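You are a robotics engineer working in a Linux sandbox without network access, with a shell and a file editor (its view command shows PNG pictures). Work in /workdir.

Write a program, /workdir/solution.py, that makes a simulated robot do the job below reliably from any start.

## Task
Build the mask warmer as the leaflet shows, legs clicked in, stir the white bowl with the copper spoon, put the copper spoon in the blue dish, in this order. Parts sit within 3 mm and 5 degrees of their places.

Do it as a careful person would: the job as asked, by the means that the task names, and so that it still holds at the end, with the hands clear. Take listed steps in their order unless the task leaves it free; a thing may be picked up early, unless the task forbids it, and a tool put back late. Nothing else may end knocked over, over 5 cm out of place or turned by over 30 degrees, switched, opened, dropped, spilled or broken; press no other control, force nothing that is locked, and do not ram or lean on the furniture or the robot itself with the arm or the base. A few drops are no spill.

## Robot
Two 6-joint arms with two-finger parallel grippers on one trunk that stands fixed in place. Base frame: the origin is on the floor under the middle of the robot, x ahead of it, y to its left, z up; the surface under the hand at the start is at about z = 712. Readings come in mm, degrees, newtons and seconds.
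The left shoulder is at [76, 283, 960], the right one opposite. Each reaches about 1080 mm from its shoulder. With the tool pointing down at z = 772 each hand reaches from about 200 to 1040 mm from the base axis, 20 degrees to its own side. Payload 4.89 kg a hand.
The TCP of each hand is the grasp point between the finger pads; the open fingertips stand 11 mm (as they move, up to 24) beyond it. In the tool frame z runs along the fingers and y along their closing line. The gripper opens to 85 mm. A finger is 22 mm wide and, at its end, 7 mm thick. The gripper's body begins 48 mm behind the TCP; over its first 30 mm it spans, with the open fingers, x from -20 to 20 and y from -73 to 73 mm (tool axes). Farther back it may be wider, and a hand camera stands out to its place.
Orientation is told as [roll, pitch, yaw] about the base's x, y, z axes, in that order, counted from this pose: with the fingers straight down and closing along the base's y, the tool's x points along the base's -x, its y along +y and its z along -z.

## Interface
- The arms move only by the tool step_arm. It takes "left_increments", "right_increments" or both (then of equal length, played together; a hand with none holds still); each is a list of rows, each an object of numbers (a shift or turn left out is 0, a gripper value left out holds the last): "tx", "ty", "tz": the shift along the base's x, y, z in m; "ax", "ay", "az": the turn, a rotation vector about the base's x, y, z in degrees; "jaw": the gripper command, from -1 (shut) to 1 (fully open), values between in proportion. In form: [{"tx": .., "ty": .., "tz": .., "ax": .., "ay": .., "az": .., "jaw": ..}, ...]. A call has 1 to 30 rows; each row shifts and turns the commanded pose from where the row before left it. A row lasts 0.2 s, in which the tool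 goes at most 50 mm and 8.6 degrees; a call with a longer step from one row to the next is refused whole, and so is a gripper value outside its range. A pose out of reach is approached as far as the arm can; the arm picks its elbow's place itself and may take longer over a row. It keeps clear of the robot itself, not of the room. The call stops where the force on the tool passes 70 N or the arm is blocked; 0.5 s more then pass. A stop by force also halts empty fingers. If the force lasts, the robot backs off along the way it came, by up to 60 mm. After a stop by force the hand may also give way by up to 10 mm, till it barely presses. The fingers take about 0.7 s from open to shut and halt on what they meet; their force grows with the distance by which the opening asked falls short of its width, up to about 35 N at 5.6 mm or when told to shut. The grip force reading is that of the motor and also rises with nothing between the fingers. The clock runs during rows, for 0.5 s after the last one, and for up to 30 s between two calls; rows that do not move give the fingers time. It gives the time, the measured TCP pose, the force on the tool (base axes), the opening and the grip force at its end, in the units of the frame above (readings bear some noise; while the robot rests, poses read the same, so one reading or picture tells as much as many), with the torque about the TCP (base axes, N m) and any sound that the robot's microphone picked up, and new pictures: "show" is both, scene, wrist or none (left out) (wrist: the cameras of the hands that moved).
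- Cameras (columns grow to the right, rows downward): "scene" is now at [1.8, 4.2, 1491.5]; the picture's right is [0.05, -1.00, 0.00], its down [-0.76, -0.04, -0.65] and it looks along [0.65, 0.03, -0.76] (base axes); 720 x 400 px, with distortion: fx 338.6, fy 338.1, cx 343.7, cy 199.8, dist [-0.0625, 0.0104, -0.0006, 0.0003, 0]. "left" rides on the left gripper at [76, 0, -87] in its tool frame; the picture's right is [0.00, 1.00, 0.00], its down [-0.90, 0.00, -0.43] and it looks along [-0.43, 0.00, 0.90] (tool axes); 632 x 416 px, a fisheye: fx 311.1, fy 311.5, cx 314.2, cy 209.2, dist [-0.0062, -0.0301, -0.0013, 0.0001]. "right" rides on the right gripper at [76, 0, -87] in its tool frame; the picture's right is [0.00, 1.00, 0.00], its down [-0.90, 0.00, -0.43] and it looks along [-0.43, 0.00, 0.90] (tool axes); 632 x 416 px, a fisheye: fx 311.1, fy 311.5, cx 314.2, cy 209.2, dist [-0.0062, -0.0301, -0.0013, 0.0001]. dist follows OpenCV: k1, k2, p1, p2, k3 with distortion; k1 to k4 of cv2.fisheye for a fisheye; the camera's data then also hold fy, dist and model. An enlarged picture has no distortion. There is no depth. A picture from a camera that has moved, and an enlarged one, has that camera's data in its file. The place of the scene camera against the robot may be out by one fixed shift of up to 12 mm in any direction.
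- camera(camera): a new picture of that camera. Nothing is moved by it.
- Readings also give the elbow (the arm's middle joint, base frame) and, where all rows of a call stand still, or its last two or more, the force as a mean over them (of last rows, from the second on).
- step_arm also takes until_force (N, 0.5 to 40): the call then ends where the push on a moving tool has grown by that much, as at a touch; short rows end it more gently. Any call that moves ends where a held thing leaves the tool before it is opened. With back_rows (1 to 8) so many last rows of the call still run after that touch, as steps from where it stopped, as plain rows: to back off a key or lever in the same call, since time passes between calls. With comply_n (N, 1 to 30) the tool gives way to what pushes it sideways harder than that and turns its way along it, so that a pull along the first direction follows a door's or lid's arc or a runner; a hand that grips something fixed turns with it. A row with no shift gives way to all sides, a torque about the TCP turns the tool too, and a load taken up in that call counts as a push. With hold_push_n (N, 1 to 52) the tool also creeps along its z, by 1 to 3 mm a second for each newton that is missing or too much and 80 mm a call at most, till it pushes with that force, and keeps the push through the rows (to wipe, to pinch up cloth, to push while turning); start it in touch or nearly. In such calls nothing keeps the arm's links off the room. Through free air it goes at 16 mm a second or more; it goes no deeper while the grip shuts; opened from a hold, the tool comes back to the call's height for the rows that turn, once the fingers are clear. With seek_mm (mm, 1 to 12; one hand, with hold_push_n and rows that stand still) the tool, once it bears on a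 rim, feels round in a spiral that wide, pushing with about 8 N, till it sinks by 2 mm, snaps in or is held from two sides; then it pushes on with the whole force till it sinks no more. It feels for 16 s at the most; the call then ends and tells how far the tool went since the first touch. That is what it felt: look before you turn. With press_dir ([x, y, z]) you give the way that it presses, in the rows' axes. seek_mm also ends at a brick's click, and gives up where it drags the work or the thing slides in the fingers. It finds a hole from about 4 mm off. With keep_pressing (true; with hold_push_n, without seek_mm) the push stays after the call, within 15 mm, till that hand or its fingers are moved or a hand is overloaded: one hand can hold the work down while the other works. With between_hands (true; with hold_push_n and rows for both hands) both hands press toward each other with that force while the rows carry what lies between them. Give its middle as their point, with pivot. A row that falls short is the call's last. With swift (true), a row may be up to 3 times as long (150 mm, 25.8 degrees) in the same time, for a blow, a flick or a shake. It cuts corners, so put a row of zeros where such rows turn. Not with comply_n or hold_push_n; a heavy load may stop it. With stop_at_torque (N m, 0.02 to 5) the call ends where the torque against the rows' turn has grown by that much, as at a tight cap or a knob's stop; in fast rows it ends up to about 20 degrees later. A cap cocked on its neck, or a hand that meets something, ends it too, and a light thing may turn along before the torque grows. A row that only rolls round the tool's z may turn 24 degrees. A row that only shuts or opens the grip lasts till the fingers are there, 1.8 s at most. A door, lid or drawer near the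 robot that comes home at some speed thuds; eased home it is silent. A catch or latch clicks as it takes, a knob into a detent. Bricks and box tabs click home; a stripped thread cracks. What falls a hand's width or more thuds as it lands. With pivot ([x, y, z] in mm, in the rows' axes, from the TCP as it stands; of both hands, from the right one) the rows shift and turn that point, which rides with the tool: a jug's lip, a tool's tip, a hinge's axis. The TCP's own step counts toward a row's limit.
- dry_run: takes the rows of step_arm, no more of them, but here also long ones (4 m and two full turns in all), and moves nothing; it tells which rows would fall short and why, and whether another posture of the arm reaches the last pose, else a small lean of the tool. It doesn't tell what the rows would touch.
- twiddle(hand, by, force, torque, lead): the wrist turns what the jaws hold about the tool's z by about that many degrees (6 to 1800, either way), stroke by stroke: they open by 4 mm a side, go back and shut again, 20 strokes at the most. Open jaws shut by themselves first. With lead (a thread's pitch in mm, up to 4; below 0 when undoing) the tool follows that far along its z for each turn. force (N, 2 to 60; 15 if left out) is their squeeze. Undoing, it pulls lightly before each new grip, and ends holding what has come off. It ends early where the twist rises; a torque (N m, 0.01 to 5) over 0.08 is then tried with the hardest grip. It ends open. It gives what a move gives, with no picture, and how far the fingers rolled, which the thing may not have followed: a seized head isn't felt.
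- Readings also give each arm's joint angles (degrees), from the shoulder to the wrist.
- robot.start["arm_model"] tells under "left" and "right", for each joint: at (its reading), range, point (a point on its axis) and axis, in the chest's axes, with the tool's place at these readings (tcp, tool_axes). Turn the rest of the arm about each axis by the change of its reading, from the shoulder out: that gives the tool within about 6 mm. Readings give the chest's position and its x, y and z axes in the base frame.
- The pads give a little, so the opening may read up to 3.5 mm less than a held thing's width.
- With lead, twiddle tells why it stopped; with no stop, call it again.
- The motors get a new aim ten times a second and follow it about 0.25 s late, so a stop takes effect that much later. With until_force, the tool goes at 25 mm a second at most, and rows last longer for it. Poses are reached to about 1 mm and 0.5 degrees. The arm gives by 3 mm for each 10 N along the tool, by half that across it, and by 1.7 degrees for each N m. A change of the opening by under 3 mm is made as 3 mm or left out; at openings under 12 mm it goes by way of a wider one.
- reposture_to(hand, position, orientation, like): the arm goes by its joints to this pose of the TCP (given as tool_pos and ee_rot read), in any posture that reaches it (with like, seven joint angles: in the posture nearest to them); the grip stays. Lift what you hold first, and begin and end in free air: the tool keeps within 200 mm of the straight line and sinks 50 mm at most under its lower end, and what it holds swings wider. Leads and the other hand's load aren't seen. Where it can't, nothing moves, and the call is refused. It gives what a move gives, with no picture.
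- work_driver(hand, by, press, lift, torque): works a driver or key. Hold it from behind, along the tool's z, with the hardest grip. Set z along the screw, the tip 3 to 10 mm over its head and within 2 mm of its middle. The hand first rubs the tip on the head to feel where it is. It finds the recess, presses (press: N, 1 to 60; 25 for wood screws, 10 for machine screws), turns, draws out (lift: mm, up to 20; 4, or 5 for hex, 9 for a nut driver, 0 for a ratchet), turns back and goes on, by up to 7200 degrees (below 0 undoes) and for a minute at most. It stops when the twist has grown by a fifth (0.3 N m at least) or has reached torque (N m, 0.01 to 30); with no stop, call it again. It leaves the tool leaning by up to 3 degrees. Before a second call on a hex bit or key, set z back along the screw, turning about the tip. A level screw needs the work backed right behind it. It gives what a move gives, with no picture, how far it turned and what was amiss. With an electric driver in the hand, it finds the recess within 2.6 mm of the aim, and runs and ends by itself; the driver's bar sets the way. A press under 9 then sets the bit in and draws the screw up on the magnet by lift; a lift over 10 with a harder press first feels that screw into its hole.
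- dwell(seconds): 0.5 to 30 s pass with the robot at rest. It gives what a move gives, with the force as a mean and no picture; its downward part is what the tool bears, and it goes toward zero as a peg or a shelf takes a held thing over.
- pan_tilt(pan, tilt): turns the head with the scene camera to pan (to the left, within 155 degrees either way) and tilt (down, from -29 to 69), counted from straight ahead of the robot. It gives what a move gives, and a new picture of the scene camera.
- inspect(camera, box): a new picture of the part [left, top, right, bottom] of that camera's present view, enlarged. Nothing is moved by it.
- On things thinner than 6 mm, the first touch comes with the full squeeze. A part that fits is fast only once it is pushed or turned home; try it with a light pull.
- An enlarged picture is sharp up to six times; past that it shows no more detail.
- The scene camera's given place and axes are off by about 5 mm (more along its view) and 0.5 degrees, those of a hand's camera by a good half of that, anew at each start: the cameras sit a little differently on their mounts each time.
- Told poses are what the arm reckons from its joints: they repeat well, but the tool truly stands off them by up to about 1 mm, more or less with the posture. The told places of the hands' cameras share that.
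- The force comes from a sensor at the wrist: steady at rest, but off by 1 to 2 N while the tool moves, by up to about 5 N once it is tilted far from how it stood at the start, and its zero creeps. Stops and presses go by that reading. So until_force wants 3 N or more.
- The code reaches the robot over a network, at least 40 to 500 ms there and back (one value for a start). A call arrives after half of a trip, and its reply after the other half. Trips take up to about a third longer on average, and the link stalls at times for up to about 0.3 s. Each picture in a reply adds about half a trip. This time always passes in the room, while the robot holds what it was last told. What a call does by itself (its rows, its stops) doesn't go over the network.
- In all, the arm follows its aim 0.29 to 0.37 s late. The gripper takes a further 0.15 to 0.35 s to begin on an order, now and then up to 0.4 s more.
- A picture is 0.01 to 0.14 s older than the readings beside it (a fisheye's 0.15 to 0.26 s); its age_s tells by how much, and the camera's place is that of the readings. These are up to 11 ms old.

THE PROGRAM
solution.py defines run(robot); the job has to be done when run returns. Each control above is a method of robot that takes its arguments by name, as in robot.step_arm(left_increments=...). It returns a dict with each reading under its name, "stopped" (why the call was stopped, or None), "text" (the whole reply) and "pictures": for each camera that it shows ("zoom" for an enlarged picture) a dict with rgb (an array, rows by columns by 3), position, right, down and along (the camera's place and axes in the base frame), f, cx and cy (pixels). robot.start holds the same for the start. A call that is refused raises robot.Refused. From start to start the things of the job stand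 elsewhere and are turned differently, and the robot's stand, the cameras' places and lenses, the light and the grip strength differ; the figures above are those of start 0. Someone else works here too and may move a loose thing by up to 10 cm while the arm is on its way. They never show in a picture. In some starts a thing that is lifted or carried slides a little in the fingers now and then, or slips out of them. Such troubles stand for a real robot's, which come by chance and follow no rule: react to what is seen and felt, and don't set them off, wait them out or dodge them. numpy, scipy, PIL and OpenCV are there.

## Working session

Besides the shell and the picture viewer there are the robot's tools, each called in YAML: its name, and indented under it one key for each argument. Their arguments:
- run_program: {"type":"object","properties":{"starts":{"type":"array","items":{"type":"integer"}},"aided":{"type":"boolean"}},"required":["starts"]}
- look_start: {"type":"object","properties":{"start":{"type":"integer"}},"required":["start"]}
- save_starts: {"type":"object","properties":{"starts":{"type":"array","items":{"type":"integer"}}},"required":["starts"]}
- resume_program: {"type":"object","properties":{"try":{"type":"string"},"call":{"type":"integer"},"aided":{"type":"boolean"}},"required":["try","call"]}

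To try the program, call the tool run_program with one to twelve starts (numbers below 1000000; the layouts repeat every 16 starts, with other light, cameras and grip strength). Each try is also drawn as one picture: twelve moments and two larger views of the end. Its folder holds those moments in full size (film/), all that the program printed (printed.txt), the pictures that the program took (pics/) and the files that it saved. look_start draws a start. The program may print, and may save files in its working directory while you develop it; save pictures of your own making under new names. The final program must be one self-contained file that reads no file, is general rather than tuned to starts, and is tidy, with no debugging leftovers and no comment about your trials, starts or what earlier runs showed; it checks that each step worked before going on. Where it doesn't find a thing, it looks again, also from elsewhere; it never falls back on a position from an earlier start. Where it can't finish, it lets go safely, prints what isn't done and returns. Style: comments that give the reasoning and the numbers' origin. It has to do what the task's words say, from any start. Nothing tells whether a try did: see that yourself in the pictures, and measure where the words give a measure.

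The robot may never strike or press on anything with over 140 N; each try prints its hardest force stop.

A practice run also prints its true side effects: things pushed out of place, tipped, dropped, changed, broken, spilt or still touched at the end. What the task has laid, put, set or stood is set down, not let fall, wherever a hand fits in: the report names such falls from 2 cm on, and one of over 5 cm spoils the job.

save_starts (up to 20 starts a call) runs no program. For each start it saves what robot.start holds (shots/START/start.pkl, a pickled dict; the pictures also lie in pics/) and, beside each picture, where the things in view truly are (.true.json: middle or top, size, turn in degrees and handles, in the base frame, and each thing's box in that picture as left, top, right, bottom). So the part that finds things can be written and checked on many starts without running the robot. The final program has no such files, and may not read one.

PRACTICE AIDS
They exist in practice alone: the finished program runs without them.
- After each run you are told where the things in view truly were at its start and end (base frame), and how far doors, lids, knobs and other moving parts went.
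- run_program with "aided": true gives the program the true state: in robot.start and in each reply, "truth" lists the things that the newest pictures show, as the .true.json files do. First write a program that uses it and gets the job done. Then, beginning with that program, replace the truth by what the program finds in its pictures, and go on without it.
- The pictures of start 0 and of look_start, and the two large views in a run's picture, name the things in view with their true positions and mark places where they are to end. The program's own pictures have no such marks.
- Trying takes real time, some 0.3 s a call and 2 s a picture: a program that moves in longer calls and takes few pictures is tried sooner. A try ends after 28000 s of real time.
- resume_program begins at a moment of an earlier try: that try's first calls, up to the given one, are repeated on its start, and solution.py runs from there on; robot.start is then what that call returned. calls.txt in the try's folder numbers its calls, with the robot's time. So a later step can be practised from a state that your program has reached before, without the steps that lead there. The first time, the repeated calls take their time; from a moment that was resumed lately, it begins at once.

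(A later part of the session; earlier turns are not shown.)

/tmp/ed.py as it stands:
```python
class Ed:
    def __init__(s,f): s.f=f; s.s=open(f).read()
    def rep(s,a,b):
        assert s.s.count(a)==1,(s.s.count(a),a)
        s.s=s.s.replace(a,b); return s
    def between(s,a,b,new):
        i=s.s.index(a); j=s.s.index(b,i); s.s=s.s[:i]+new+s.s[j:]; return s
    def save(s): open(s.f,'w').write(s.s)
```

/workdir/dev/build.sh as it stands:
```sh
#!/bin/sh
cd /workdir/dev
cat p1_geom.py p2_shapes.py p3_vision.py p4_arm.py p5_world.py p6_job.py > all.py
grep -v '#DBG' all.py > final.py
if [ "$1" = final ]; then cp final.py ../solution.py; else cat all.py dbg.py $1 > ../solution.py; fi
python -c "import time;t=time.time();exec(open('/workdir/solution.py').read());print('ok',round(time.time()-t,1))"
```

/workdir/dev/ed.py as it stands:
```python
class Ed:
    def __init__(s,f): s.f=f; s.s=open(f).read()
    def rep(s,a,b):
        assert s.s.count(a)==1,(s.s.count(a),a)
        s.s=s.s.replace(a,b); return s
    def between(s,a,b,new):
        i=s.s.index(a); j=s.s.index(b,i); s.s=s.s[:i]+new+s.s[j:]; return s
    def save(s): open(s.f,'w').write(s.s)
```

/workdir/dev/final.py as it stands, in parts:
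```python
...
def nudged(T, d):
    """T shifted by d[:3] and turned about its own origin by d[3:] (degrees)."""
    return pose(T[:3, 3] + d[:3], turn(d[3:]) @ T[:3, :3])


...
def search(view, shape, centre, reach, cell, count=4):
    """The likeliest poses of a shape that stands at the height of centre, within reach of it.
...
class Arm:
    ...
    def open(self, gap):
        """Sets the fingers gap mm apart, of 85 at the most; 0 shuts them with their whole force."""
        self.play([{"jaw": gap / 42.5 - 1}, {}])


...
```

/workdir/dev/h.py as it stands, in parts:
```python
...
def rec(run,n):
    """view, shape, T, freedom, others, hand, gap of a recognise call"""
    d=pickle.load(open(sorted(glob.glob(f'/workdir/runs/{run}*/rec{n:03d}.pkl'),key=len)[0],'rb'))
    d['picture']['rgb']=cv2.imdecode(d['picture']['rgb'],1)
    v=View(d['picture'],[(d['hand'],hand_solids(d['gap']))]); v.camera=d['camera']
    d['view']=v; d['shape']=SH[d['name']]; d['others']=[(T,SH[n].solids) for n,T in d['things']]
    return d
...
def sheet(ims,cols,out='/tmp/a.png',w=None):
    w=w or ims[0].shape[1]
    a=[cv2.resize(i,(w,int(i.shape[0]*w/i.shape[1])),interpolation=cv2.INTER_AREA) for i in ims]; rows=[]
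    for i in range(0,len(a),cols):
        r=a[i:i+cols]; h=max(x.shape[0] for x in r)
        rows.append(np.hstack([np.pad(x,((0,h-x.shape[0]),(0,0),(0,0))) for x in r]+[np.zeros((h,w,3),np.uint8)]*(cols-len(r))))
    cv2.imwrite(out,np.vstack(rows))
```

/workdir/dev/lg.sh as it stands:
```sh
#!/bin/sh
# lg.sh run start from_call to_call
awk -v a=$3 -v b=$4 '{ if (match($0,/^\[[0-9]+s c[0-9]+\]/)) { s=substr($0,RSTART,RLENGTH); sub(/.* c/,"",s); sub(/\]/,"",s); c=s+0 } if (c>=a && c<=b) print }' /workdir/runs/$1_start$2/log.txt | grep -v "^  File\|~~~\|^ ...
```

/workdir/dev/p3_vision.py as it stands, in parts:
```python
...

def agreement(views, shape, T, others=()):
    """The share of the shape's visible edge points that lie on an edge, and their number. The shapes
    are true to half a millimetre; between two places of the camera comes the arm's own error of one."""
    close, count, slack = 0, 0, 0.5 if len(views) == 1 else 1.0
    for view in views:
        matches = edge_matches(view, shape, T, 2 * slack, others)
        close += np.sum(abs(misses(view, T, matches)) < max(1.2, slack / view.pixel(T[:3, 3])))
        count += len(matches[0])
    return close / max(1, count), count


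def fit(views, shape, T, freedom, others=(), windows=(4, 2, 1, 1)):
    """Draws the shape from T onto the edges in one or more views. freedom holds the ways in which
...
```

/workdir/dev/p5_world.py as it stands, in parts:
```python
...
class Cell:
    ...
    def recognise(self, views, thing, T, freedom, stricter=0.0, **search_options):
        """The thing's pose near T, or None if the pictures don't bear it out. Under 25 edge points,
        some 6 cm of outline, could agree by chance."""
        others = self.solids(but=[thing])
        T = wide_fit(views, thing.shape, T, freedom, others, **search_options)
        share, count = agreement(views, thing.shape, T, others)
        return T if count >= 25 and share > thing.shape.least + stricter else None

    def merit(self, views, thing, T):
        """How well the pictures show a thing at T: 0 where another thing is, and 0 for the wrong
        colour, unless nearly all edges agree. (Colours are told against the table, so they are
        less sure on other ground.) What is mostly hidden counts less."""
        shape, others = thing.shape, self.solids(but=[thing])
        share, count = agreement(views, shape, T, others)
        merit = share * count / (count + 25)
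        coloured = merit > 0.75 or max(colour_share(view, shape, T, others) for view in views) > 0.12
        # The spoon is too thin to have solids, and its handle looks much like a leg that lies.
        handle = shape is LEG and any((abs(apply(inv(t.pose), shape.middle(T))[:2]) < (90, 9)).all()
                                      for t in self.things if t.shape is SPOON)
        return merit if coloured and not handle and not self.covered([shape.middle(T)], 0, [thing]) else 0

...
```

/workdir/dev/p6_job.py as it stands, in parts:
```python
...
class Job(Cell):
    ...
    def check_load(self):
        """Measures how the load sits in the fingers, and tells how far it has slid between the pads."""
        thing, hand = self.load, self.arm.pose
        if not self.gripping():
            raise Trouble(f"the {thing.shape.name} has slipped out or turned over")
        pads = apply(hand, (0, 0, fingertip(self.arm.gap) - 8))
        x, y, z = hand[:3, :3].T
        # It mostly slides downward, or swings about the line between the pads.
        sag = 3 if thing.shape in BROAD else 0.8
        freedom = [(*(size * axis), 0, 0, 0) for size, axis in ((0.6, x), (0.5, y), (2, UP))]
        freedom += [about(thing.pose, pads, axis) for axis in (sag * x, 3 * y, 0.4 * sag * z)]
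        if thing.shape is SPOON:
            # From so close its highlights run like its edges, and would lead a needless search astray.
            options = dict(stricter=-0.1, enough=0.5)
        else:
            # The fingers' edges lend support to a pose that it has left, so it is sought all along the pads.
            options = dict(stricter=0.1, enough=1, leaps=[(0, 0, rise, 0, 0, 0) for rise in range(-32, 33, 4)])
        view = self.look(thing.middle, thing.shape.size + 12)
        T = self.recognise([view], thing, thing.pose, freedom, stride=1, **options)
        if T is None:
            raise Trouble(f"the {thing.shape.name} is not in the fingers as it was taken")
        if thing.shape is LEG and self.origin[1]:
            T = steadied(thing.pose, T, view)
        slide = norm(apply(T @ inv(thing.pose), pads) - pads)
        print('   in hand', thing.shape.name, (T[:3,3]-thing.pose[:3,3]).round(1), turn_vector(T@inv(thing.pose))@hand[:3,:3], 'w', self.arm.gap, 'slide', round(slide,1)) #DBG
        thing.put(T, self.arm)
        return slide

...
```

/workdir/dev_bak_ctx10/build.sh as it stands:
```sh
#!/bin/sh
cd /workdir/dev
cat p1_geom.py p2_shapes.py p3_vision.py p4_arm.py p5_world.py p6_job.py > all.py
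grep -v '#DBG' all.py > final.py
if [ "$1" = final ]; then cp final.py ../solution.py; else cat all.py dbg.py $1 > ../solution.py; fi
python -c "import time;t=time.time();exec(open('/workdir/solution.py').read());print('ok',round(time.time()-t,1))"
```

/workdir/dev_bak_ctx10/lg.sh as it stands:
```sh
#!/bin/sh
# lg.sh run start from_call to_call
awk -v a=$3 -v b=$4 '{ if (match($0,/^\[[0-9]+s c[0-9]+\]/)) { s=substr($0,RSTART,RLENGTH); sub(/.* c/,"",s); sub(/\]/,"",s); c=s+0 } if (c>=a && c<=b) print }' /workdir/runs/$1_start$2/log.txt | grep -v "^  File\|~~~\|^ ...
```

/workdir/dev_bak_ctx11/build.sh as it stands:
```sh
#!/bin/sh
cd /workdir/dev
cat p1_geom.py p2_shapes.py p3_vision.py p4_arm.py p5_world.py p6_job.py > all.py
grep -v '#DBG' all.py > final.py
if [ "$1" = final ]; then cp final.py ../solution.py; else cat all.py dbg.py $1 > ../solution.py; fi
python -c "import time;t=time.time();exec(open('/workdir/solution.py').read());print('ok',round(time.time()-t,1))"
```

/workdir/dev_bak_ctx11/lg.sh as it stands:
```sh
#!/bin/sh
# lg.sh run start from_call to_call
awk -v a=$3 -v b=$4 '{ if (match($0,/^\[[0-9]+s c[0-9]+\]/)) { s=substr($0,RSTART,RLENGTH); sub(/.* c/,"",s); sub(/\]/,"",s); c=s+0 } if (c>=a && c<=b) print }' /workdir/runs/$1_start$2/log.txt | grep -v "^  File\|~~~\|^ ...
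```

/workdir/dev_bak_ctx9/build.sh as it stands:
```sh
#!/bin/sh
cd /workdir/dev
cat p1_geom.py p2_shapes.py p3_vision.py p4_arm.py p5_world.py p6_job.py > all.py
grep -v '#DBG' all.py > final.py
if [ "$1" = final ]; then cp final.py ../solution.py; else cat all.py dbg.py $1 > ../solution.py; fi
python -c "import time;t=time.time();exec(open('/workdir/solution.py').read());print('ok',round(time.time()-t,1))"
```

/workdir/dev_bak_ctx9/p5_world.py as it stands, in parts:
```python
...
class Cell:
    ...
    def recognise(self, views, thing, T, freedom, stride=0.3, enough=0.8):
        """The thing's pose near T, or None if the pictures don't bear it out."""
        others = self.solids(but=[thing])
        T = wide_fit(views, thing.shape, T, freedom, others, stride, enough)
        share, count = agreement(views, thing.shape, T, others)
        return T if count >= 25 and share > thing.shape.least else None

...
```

```bash
cd /workdir; python - <<'E'
import glob,re,collections
out=[]
for f in sorted(glob.glob('runs/0[4-6]*_start*/log.txt')):
    L=open(f).read().split('\n'); name=f.split('/')[1]; phase=None
    if not any('survey' in l for l in L): continue
    for i,l in enumerate(L):
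        if "] pick ('" in l: phase='lift'
        if '] bring' in l: phase='carry'
        if 'line_up' in l: phase='place'
        m=re.search(r'in hand (\w+) \[([^\]]*)\].*slide ([\d.]+)',l)
        if m and float(m[3])>5 and phase!='place' and m[1]!='spoon': out.append((m[1],phase,float(m[2].split()[2]),float(m[3]),name[:3]+'_'+name.split('start')[1]))
for o in sorted(out): print(*o)
E
sed -n 100,125p dev/p2_shapes.py; sed -n 176,246p dev/p2_shapes.py
```

```text
bowl lift -20.0 6.8 046_55
candle carry -5.1 5.2 057_127
cup carry -7.9 7.9 055_102
cup carry -6.4 6.4 059_146
leg carry 8.3 6.3 059_146
leg carry 26.8 26.8 061_156
leg lift -28.9 28.9 061_154
leg lift -18.3 18.3 040_45
leg lift -17.7 17.7 061_154
leg lift -16.9 16.9 062_172
leg lift -15.6 15.6 058_131
leg lift -14.6 14.6 061_154
leg lift -13.1 13.1 057_122
leg lift -12.0 12.0 046_55
leg lift -10.8 10.8 058_131
leg lift -3.6 5.5 059_146
leg lift 31.3 31.4 062_167
plate carry -10.8 6.3 056_111
plate carry -10.3 8.4 058_134
plate carry -7.4 5.1 053_83
                    out = np.array([np.cos(a), np.sin(a), 0])
                    rows.append(line(r0 * out + z0 * UP, r1 * out + z1 * UP, step=2.0))
        return np.vstack(rows)


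class Bowl(Shape):
    def outline(self, T, eye):
        """Its oil stays level. White on white shows no edge, so its lip counts only where the
        ground lies behind it, and the shoulder inside its lip only where the oil does."""
        eye = apply(inv(T), eye)
        lip, shoulder, oil, foot = circle(61.4, 63.2), circle(52.8, 56.3), circle(48.8, OIL), circle(50.3, 2.3)
        oil[:, 2] -= oil[:, :2] @ T[2, :2]

        def before(ring, other):
            share = (other[0, 2] - eye[2]) / (ring[0, 2] - eye[2])
            return norm(eye[:2] + share * (ring[:, :2] - eye[:2]), axis=1) < other[0, 0]

        return np.vstack([lip[~before(lip, foot)], shoulder[before(shoulder, circle(48, OIL))], oil, foot])


def disc(inner, outer, z):
    """Points on a level ring between two radii."""
    return np.vstack([circle(r, z)[::3, :3] for r in np.linspace(inner, outer, 3)])


def stripes(a, b, *sides):
            [((7, 11), (7, 76.8)), ((3, 77), (3, 85.8)), ((3, 85.8), (1.2, 89.5))], colour=golden, least=0.56,
            patch=stripes((0, 0, 15), (0, 0, 73), -3, 3), halo=stripes((0, 0, 15), (0, 0, 73), -14, 14))
PLATE = Shape("plate", [oblong(70, 70, 5), circle(20, 5), circle(55.5, 18.5), circle(53.5, 16)]
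              + [circle(4, 5, *s) for s in SOCKETS],
              [Box((-69, -69, 0), (69, 69, 4.5)), Tube(54.5, 57.5, 5, 17.5)], period=90, least=0.55)
# The oil's surface, over the bowl's underside.
OIL = 23.3
BOWL = Bowl("bowl", [circle(61.4, 63.2), circle(48.8, OIL), circle(50.3, 0)],
            [Tube(0, 49.5, 1, 20), Tube(51, 53, 20, 40), Tube(53.2, 56, 40, 56), Tube(57, 60.5, 59.5, 62)],
            colour=golden, patch=disc(30, 44, OIL), least=0.55)
DISH = Shape("dish", [oblong(107.5, 37, 13, 22)], [Box((-100, -30, 0), (100, 30, 3))], period=180,
             colour=blue, patch=oblong(102, 31, 12, 18)[::2, :3], halo=oblong(113, 43, 12, 26)[::2, :3])
# One side of the spoon, from the end of its handle to the tip of its bowl: x, half width, z.
SPOON_SIDE = np.array([
    (-87.5, 0, 2.3), (-86, 3, 2.3), (-83, 5.7, 2.3), (-78, 6.3, 2.8), (-64, 5.9, 5.4), (-44, 4.9, 9), (-24, 3.7, 12.6),
    (-4, 2.8, 15.5), (16, 2.3, 15.5), (26, 2.3, 11.3), (35, 2.8, 8.4), (37.4, 8, 8.8), (43.5, 13.3, 9), (52.4, 16.2, 9),
    (62, 16.5, 9), (73, 14, 8.6), (82, 8.8, 8.5), (86, 4, 8.5), (87.5, 0, 8.3)])
SPOON = Shape("spoon", [line(*SPOON_SIDE), line(*SPOON_SIDE * (1, -1, 1))], period=360, colour=copper, least=0.52,
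              patch=np.vstack([stripes((-75, 0, 4), (0, 0, 15), 0), disc(4, 11, 6) + (60, 0, 0)]),
              halo=np.vstack([stripes((-75, 0, 4), (20, 0, 10), -15, 15), stripes((45, 0, 8), (75, 0, 8), -26, 26)]))

# These two hide what they stand on, and they sag in the fingers, which can take them only by a side.
BROAD = (PLATE, BOWL)
# A leg that has fallen lies on its side, and the spoon may lie face down, on its neck and its tip.
ON_ITS_SIDE = pose((-44, 0, 7), turn((0, 90, 0)))
FACE_DOWN = pose((0, 0, 17.5), turn((0, 6.5, 0)) @ turn((180, 0, 0)))
LYING_LEG = Shape("lying leg", [oblong(33, 7, 7)], period=180, colour=golden,
                  patch=apply(ON_ITS_SIDE, LEG.patch), halo=stripes((-27, 0, 7), (27, 0, 7), -14, 14))
# Dropped in the bowl, it lies from the far wall over the near lip, at about 30 degrees.
PROPPED = pose((0, 0, 40), turn((0, 30, 0)))
PROPPED_SPOON = Shape("propped spoon", [line(*apply(PROPPED, SPOON_SIDE * (1, side, 1))) for side in (-1, 1)],
                      period=360, colour=copper, patch=apply(PROPPED, SPOON.patch))
# Where a part may come to rest: the outline to search for, the part's poses in that outline's
# frame, and heights over the table. The base and the block are 20 mm high, their holes end at
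# 9 mm, and what lies on the legs is at about 95 mm.
LANDINGS = {CUP: [(CUP, [pose()], (0, 10, 20))], CANDLE: [(CANDLE, [pose()], (0, 20))],
            LEG: [(LYING_LEG, [ON_ITS_SIDE], (0, 10, 20)), (LEG, [pose()], (9,))],
            PLATE: [(PLATE, [pose()], (0, 95))], BOWL: [(BOWL, [pose()], (0, 95))],
            SPOON: [(SPOON, [pose(), FACE_DOWN], (0, 20)), (PROPPED_SPOON, [PROPPED, PROPPED @ FACE_DOWN], (95,))]}
# The room that the finished warmer takes up over its base, with 5 mm to spare.
WARMER = [Box((-75, -75, 0), (75, 75, 96)), Tube(0, 66, 0, 160)]
# A leg in the block tips at a touch, so the hand keeps 4 mm from it, right up to over its pin.
AROUND_LEG = [Tube(0, 11, 11, 98)]


def landings(shape):
    """What the robot doesn't lift can only stand on the table."""
    return LANDINGS.get(shape, [(shape, [pose()], (0,))])


def fingertip(gap):
    """How far the fingertips stand beyond the TCP: the linkage swings them on an arc."""
    return np.interp(gap, [0, 14, 25, 37, 48, 60, 85], [23.9, 24.4, 24.0, 22.8, 21.2, 18.8, 11.1])


def hand_solids(gap):
    """The gripper in the tool frame, a little oversize, for masking it in its camera's pictures."""
    tip, half = fingertip(gap), gap / 2
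    solids = [Box((-40, -48, -260), (40, 48, -62))]
    for s in (-1, 1):
        solids += [Box((-13, s * (half - 0.7), tip - 40), (13, s * (half + 10), tip + 2)),
                   Box((-11, s * half, tip - 40), (11, s * (half + 17), tip - 5)),
                   Box((-21, s * (half - 1), tip - 60), (21, s * (half + 24), tip - 38)),
                   Box((-21, s * 5, -85), (21, s * (67 + gap / 9), tip - 56))]
    return solids


@functools.cache
def hand_points(gap):
    """Points all over the gripper and the housing of its camera, in the tool frame."""
    return np.vstack([box.points() for box in [*hand_solids(gap), Box((45, -24, -125), (102, 24, -70))]])
```

```bash
cd /workdir/dev; ./lg.sh 062 167 139 150; echo; ./lg.sh 062 161 132 143; echo; ./lg.sh 062 166 128 139; cat h.py
```

```text
[328s c139] creep (False, ([ 0.4, 0.2, -0.1]), [0.1, -0.3, -0.1], '')
[328s c140] #39 pick leg ok (784.4,244.7,720.5 y55.4 t0.0) d=[ 0.3 -0.6 0. ] r=[ 0. 0. -0.] ag=0.77/129 col=1.00
[330s c141] [784.5, 245.5, 786.9] w 13.9 g 42.6 F [0.0, 0.1, 0.3] []
[333s c143] #40 check_load leg ok (784.6,244.3,782.3 y55.4 t0.3) d=[ 0.6 -0.8 31.3] r=[ 0.3 -0. 0. ] ag=0.88/32 col=0.58
 in hand leg [ 0.6 -0.8 31.3] [-0.3 -0.1 -0. ] w 13.9 slide 31.4
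[333s c143] TROUBLE the leg has slid down in the fingers
[338s c144] creep (False, ([ 0.3, 0. , -0.2]), [-0.1, 0.2, -0.6], '(784.9,244.3,752.1 y55.4 t0.3)')
Trouble (click in leg 2): the leg has slid down in the fingers
[351s c150] #41 spot base ok (694.7,-4.3,711.5 y44.9 t0.0) d=[ 0.5 -0.8 0. ] r=[0. 0. 0.6] ag=0.86/298 col=1.00

[328s c132] creep (False, ([ 0. , -0. , 0.3]), [-0.6, 0.1, 0.8], '')
[328s c133] #38 pick leg ok (847.2,332.2,721.1 y43.3 t0.0) d=[-0. 0. 0.] r=[0. 0. 0.] ag=0.61/129 col=1.00
[331s c134] [844.4, 332.3, 789.4] w 14.0 g 38.0 F [-1.2, 0.1, 0.7] []
[334s c136] #39 check_load leg NO (847.6,333.2,750.9 y43.2 t0.5) d=[0.4 0.8 0.1] r=[-0.5 -0.1 -0.1] ag=0.71/100 col=1.00
[334s c136] TROUBLE the leg is not in the fingers as it was taken
[339s c137] creep (False, ([0.1, 0. , 0.4]), [-1.2, 0.2, -0.3], '(847.3,332.5,721.2 y43.2 t0.0)')
Trouble (click in leg 2): the leg is not in the fingers as it was taken
[353s c143] #40 spot base ok (804.0,29.8,712.1 y45.1 t0.0) d=[0.4 0.4 0. ] r=[0. 0. 0.8] ag=0.98/297 col=1.00

[311s c128] creep (False, ([0.3, 0.1, 0.3]), [-0.3, 0.6, 0.9], '')
[311s c129] #37 pick leg ok (742.0,257.1,720.1 y59.2 t0.0) d=[ 0.3 -0.1 0. ] r=[0. 0. 0.] ag=0.71/130 col=0.97
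[313s c130] [742.1, 257.4, 787.0] w 14.0 g 38.6 F [-0.3, 0.5, 1.0] []
[316s c132] #38 check_load leg NO (741.6,257.4,750.1 y59.2 t0.1) d=[0.2 0.4 0.4] r=[ 0.1 -0.1 -0. ] ag=0.68/74 col=1.00
[316s c132] TROUBLE the leg is not in the fingers as it was taken
[322s c133] creep (False, ([0.4, 0. , 0.9]), [-0.2, 0.3, -0.2], '(741.8,256.9,720.6 y59.2 t0.1)')
Trouble (click in leg 3): the leg is not in the fingers as it was taken
[335s c139] #39 spot base ok (663.7,-38.7,711.1 y45.1 t0.0) d=[ 0.9 -0.4 0. ] r=[0. 0. 0.8] ag=0.90/272 col=0.97
import pickle,glob,json,time,sys
for f in ('p1_geom','p2_shapes','p3_vision','p4_arm','p5_world','p6_job'): exec(open(f'/workdir/dev/{f}.py').read())
np.set_printoptions(suppress=True,linewidth=200,precision=2)
SH={s.name:s for s in (BASE,CUP,CANDLE,BLOCK,PLATE,BOWL,SPOON,DISH,LEG)}
def P(T): return f"({T[0,3]:.1f},{T[1,3]:.1f},{T[2,3]:.1f} y{heading(T[:,0]):.1f} t{tilt(T):.1f})"
def pic(path):
    d=json.load(open(path+'.json')); d['rgb']=cv2.imread(path+'.png')[...,::-1].copy(); return d
def rec(run,n):
    """view, shape, T, freedom, others, hand, gap of a recognise call"""
    d=pickle.load(open(sorted(glob.glob(f'/workdir/runs/{run}*/rec{n:03d}.pkl'),key=len)[0],'rb'))
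    d['picture']['rgb']=cv2.imdecode(d['picture']['rgb'],1)
    v=View(d['picture'],[(d['hand'],hand_solids(d['gap']))]); v.camera=d['camera']
    d['view']=v; d['shape']=SH[d['name']]; d['others']=[(T,SH[n].solids) for n,T in d['things']]
    return d
def draw(v,items,scale=1):
    im=cv2.resize(np.uint8(v.picture['rgb'])[...,::-1],None,fx=scale,fy=scale,interpolation=cv2.INTER_CUBIC).copy()
    for sh,T,*o in items:
        o=o[0] if o else ()
        m=edge_matches(v,sh,T,1.0,o)
        if not len(m[0]): continue
        px=v.project(apply(T,m[0])); ok=m[3]&(abs(((px-m[1])*m[2]).sum(1))<max(1.2,.5/v.pixel(T[:3,3])))
        for p,k in zip(px,ok): cv2.circle(im,tuple(np.int32(((p+.5)*scale-.5)*4)),4,(0,255,0) if k else (255,0,255),-1,cv2.LINE_AA,2)
    return im
def sheet(ims,cols,out='/tmp/a.png',w=None):
    w=w or ims[0].shape[1]
    a=[cv2.resize(i,(w,int(i.shape[0]*w/i.shape[1])),interpolation=cv2.INTER_AREA) for i in ims]; rows=[]
    for i in range(0,len(a),cols):
        r=a[i:i+cols]; h=max(x.shape[0] for x in r)
        rows.append(np.hstack([np.pad(x,((0,h-x.shape[0]),(0,0),(0,0))) for x in r]+[np.zeros((h,w,3),np.uint8)]*(cols-len(r))))
    cv2.imwrite(out,np.vstack(rows))
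```

```bash
cd /workdir/dev; cp p3_vision.py /tmp/p3.old; cat > t37.py <<'E'
exec(open('h.py').read())
leaps=[(0,0,r,0,0,0) for r in range(-32,33,4)]
for run,n in (('062_start167',40),('062_start161',39),('062_start166',38),('061_start156',49),('061_start154',31),('061_start154',37),('061_start154',50)):
    d=rec(run,n); v=d['view']; sh=d['shape']
    rows=[]
    for l in leaps:
        T=fit([v],sh,nudged(d['T'],np.array(l,float)),d['freedom'],d['others']); s,c=agreement([v],sh,T,d['others'])
        rows.append(f"{T[2,3]-d['T'][2,3]:.0f}:{s:.2f}/{c}")
    print(run,n,' '.join(rows))
E
python t37.py; grep -n "check_load" ../runs/061_start146/log.txt | grep NO
```

```text
062_start167 40 -32:0.44/93 -28:0.44/101 -24:0.45/97 -21:0.44/94 -17:0.46/90 -11:0.56/86 -7:0.49/82 -3:0.58/85 -0:0.69/88 3:0.39/92 8:0.35/74 12:0.33/46 16:0.21/38 19:0.58/60 25:0.31/13 29:0.38/8 32:0.25/8
062_start161 39 -32:0.34/101 -27:0.42/115 -24:0.31/112 -21:0.35/111 -16:0.53/108 -12:0.38/107 -8:0.41/104 -3:0.39/82 0:0.72/100 3:0.51/61 8:0.50/54 13:0.47/59 15:0.54/50 20:0.51/39 23:0.53/36 29:0.43/7 32:0.38/8
062_start166 38 -32:0.28/93 -28:0.30/101 -24:0.27/99 -21:0.31/96 -15:0.44/89 -12:0.34/87 -7:0.51/92 -3:0.53/79 0:0.68/75 2:0.44/72 9:0.35/65 12:0.20/50 16:0.20/41 21:0.07/28 24:0.06/18 28:0.00/9 33:0.38/8
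061_start156 49 -32:0.14/111 -27:0.19/109 -25:0.19/108 -21:0.21/107 -16:0.25/104 -13:0.28/102 -9:0.34/100 -3:0.32/97 -1:0.37/97 3:0.37/94 9:0.47/78 13:0.62/76 17:0.66/67 20:0.65/57 24:0.79/43 27:0.84/37 32:0.80/35
061_start154 31 -32:0.53/95 -28:0.58/106 -25:0.50/102 -19:0.60/97 -15:0.83/93 -14:0.65/91 -8:0.55/86 -5:0.47/81 0:0.44/77 5:0.38/71 9:0.36/66 12:0.43/60 17:0.45/44 20:0.51/35 24:0.50/24 30:0.38/8 32:0.60/10
061_start154 37 -31:0.68/94 -29:0.89/104 -25:0.60/101 -21:0.59/96 -16:0.42/92 -13:0.36/88 -8:0.42/83 -4:0.42/77 -0:0.37/75 4:0.40/70 9:0.32/65 12:0.38/55 17:0.43/42 21:0.28/32 24:0.33/21 29:0.29/7 32:0.29/7
061_start154 50 -33:0.52/90 -28:0.46/98 -24:0.56/96 -18:0.76/90 -18:0.80/88 -13:0.52/84 -8:0.47/79 -4:0.31/75 -1:0.32/69 4:0.27/67 9:0.23/62 13:0.25/56 15:0.22/45 21:0.11/35 24:0.28/25 29:0.45/11 33:0.43/7
127:[405s c183] #64 check_load leg NO (732.3,139.9,750.9 y28.7 t0.2) d=[-0.2 -0.8 -0.1] r=[-0.1  0.2 -0. ] ag=0.70/94 col=1.00
197:[599s c278] #91 check_load bowl NO (536.5,-251.4,740.4 y-0.3 t0.9) d=[ 0.4 -0.5 -0.3] r=[-0.4 -0.  -0.3] ag=0.23/127 col=0.07
```

```bash
cd /workdir/dev; python - <<'E'
from ed import Ed
Ed('p6_job.py').rep('''            # The fingers' edges lend support to a pose that it has left, so it is sought all along the pads.
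            options = dict(stricter=0.1, enough=1, leaps=[(0, 0, rise, 0, 0, 0) for rise in range(-32, 33, 4)])
''','''            # The fingers' edges lend support to a pose that it has left, so it is sought all along the pads:
            # downward, and after a failed push upward too.
            rises = range(-32, 33 if self.mishaps else 0, 4)
            options = dict(stricter=0.1, enough=1, leaps=[(0, 0, rise, 0, 0, 0) for rise in rises])
''').save()
Ed('p3_vision.py').rep('''    return close / max(1, count), count
''','''    return close / max(FEW, count), count
''').rep('''def agreement(views, shape, T, others=()):
''','''# Fewer edge points than this, some 6 cm of outline, could agree by chance.
FEW = 25


def agreement(views, shape, T, others=()):
''').save()
Ed('p5_world.py').rep('''        """The thing's pose near T, or None if the pictures don't bear it out. Under 25 edge points,
        some 6 cm of outline, could agree by chance."""
''','''        """The thing's pose near T, or None if the pictures don't bear it out."""
''').rep("count >= 25 and","count >= FEW and").rep("count / (count + 25)","count / (count + FEW)").save()
E
./lg.sh 061 146 272 290; ls ../runs/061_start146/ov09[01]*
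```

```text
[589s c272] #89 confirm bowl ok (536.6,-250.2,712.4 y-1.5 t0.0) d=[-0.7 -0.5 0. ] r=[ 0. 0. -1.5] ag=0.67/153 col=0.55
[595s c274] creep (False, ([-0.3, -1.1, -0.7]), [0.3, 0.4, 1.5], '')
[595s c275] #90 pick bowl ok (536.3,-250.4,712.4 y-1.8 t0.0) d=[-0.3 -0.2 0. ] r=[ 0. 0. -1.8] ag=0.71/130 col=0.48
[597s c276] [485.8, -280.5, 776.9] w 8.0 g 25.8 F [1.8, 1.3, 2.0] []
[599s c278] #91 check_load bowl NO (536.5,-251.4,740.4 y-0.3 t0.9) d=[ 0.4 -0.5 -0.3] r=[-0.4 -0. -0.3] ag=0.23/127 col=0.07
[599s c278] TROUBLE the bowl is not in the fingers as it was taken
[605s c279] creep (True, ([ 0.1, 0.1, 28. ]), [1.2, 0.4, -1.0], '(536.5,-250.7,739.0 y-0.0 t0.3)')
Trouble (set the bowl in the ring): the bowl is not in the fingers as it was taken
 ranked bowl 1 [(0.8, '(528.1,-255.0,712.4 y0.8 t0.0)'), (0.7, '(528.3,-254.8,712.7 y0.0 t0.3)'), (0.23, '(510.0,-238.2,807.4 y-0.0 t0.0)')]
[621s c287] #92 borne_out bowl ok (527.3,-257.0,712.4 y0.5 t0.0) d=[-0.8 -2.1 0. ] r=[ 0. 0. -0.3] ag=0.94/185 col=0.96
[621s c287] #93 borne_out bowl ok (527.4,-257.2,712.6 y0.0 t0.3) d=[-0.9 -2.4 -0.1] r=[-0.3 0.2 0. ] ag=0.96/184 col=0.96
 ranked bowl 1 [(0.83, '(527.3,-257.0,712.4 y0.5 t0.0)'), (0.73, '(527.4,-257.2,712.6 y0.0 t0.3)')]
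../runs/061_start146/ov090.jpg
../runs/061_start146/ov091.jpg
```

```bash
cd /workdir/dev; python - <<'E'
exec(open('h.py').read())
sheet([cv2.imread(f'/workdir/runs/061_start146/ov{n:03d}.jpg') for n in (90,91)],2)
E
```

```text
(no output)
```

View /tmp/a.png

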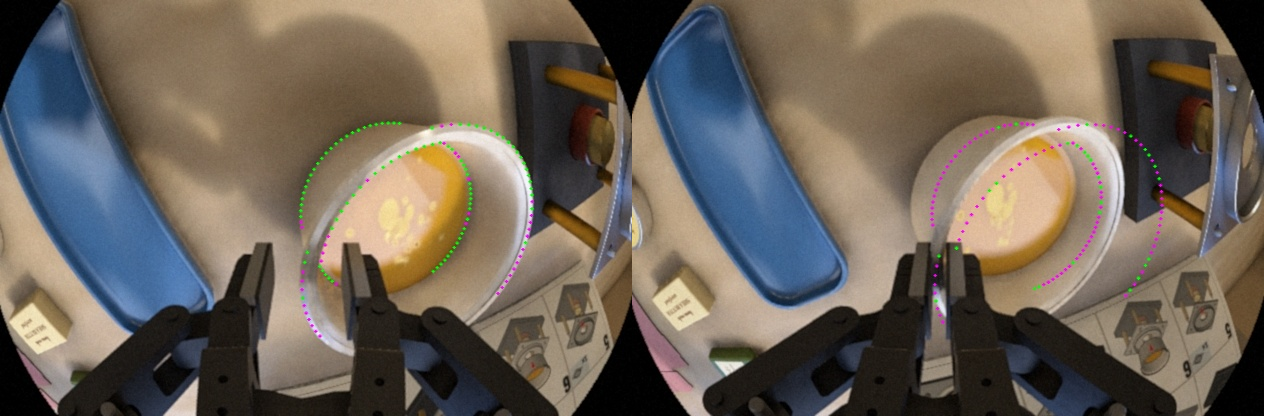

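```bash
cd /workdir/dev; ./build.sh
```

```text
ok 0.3
```

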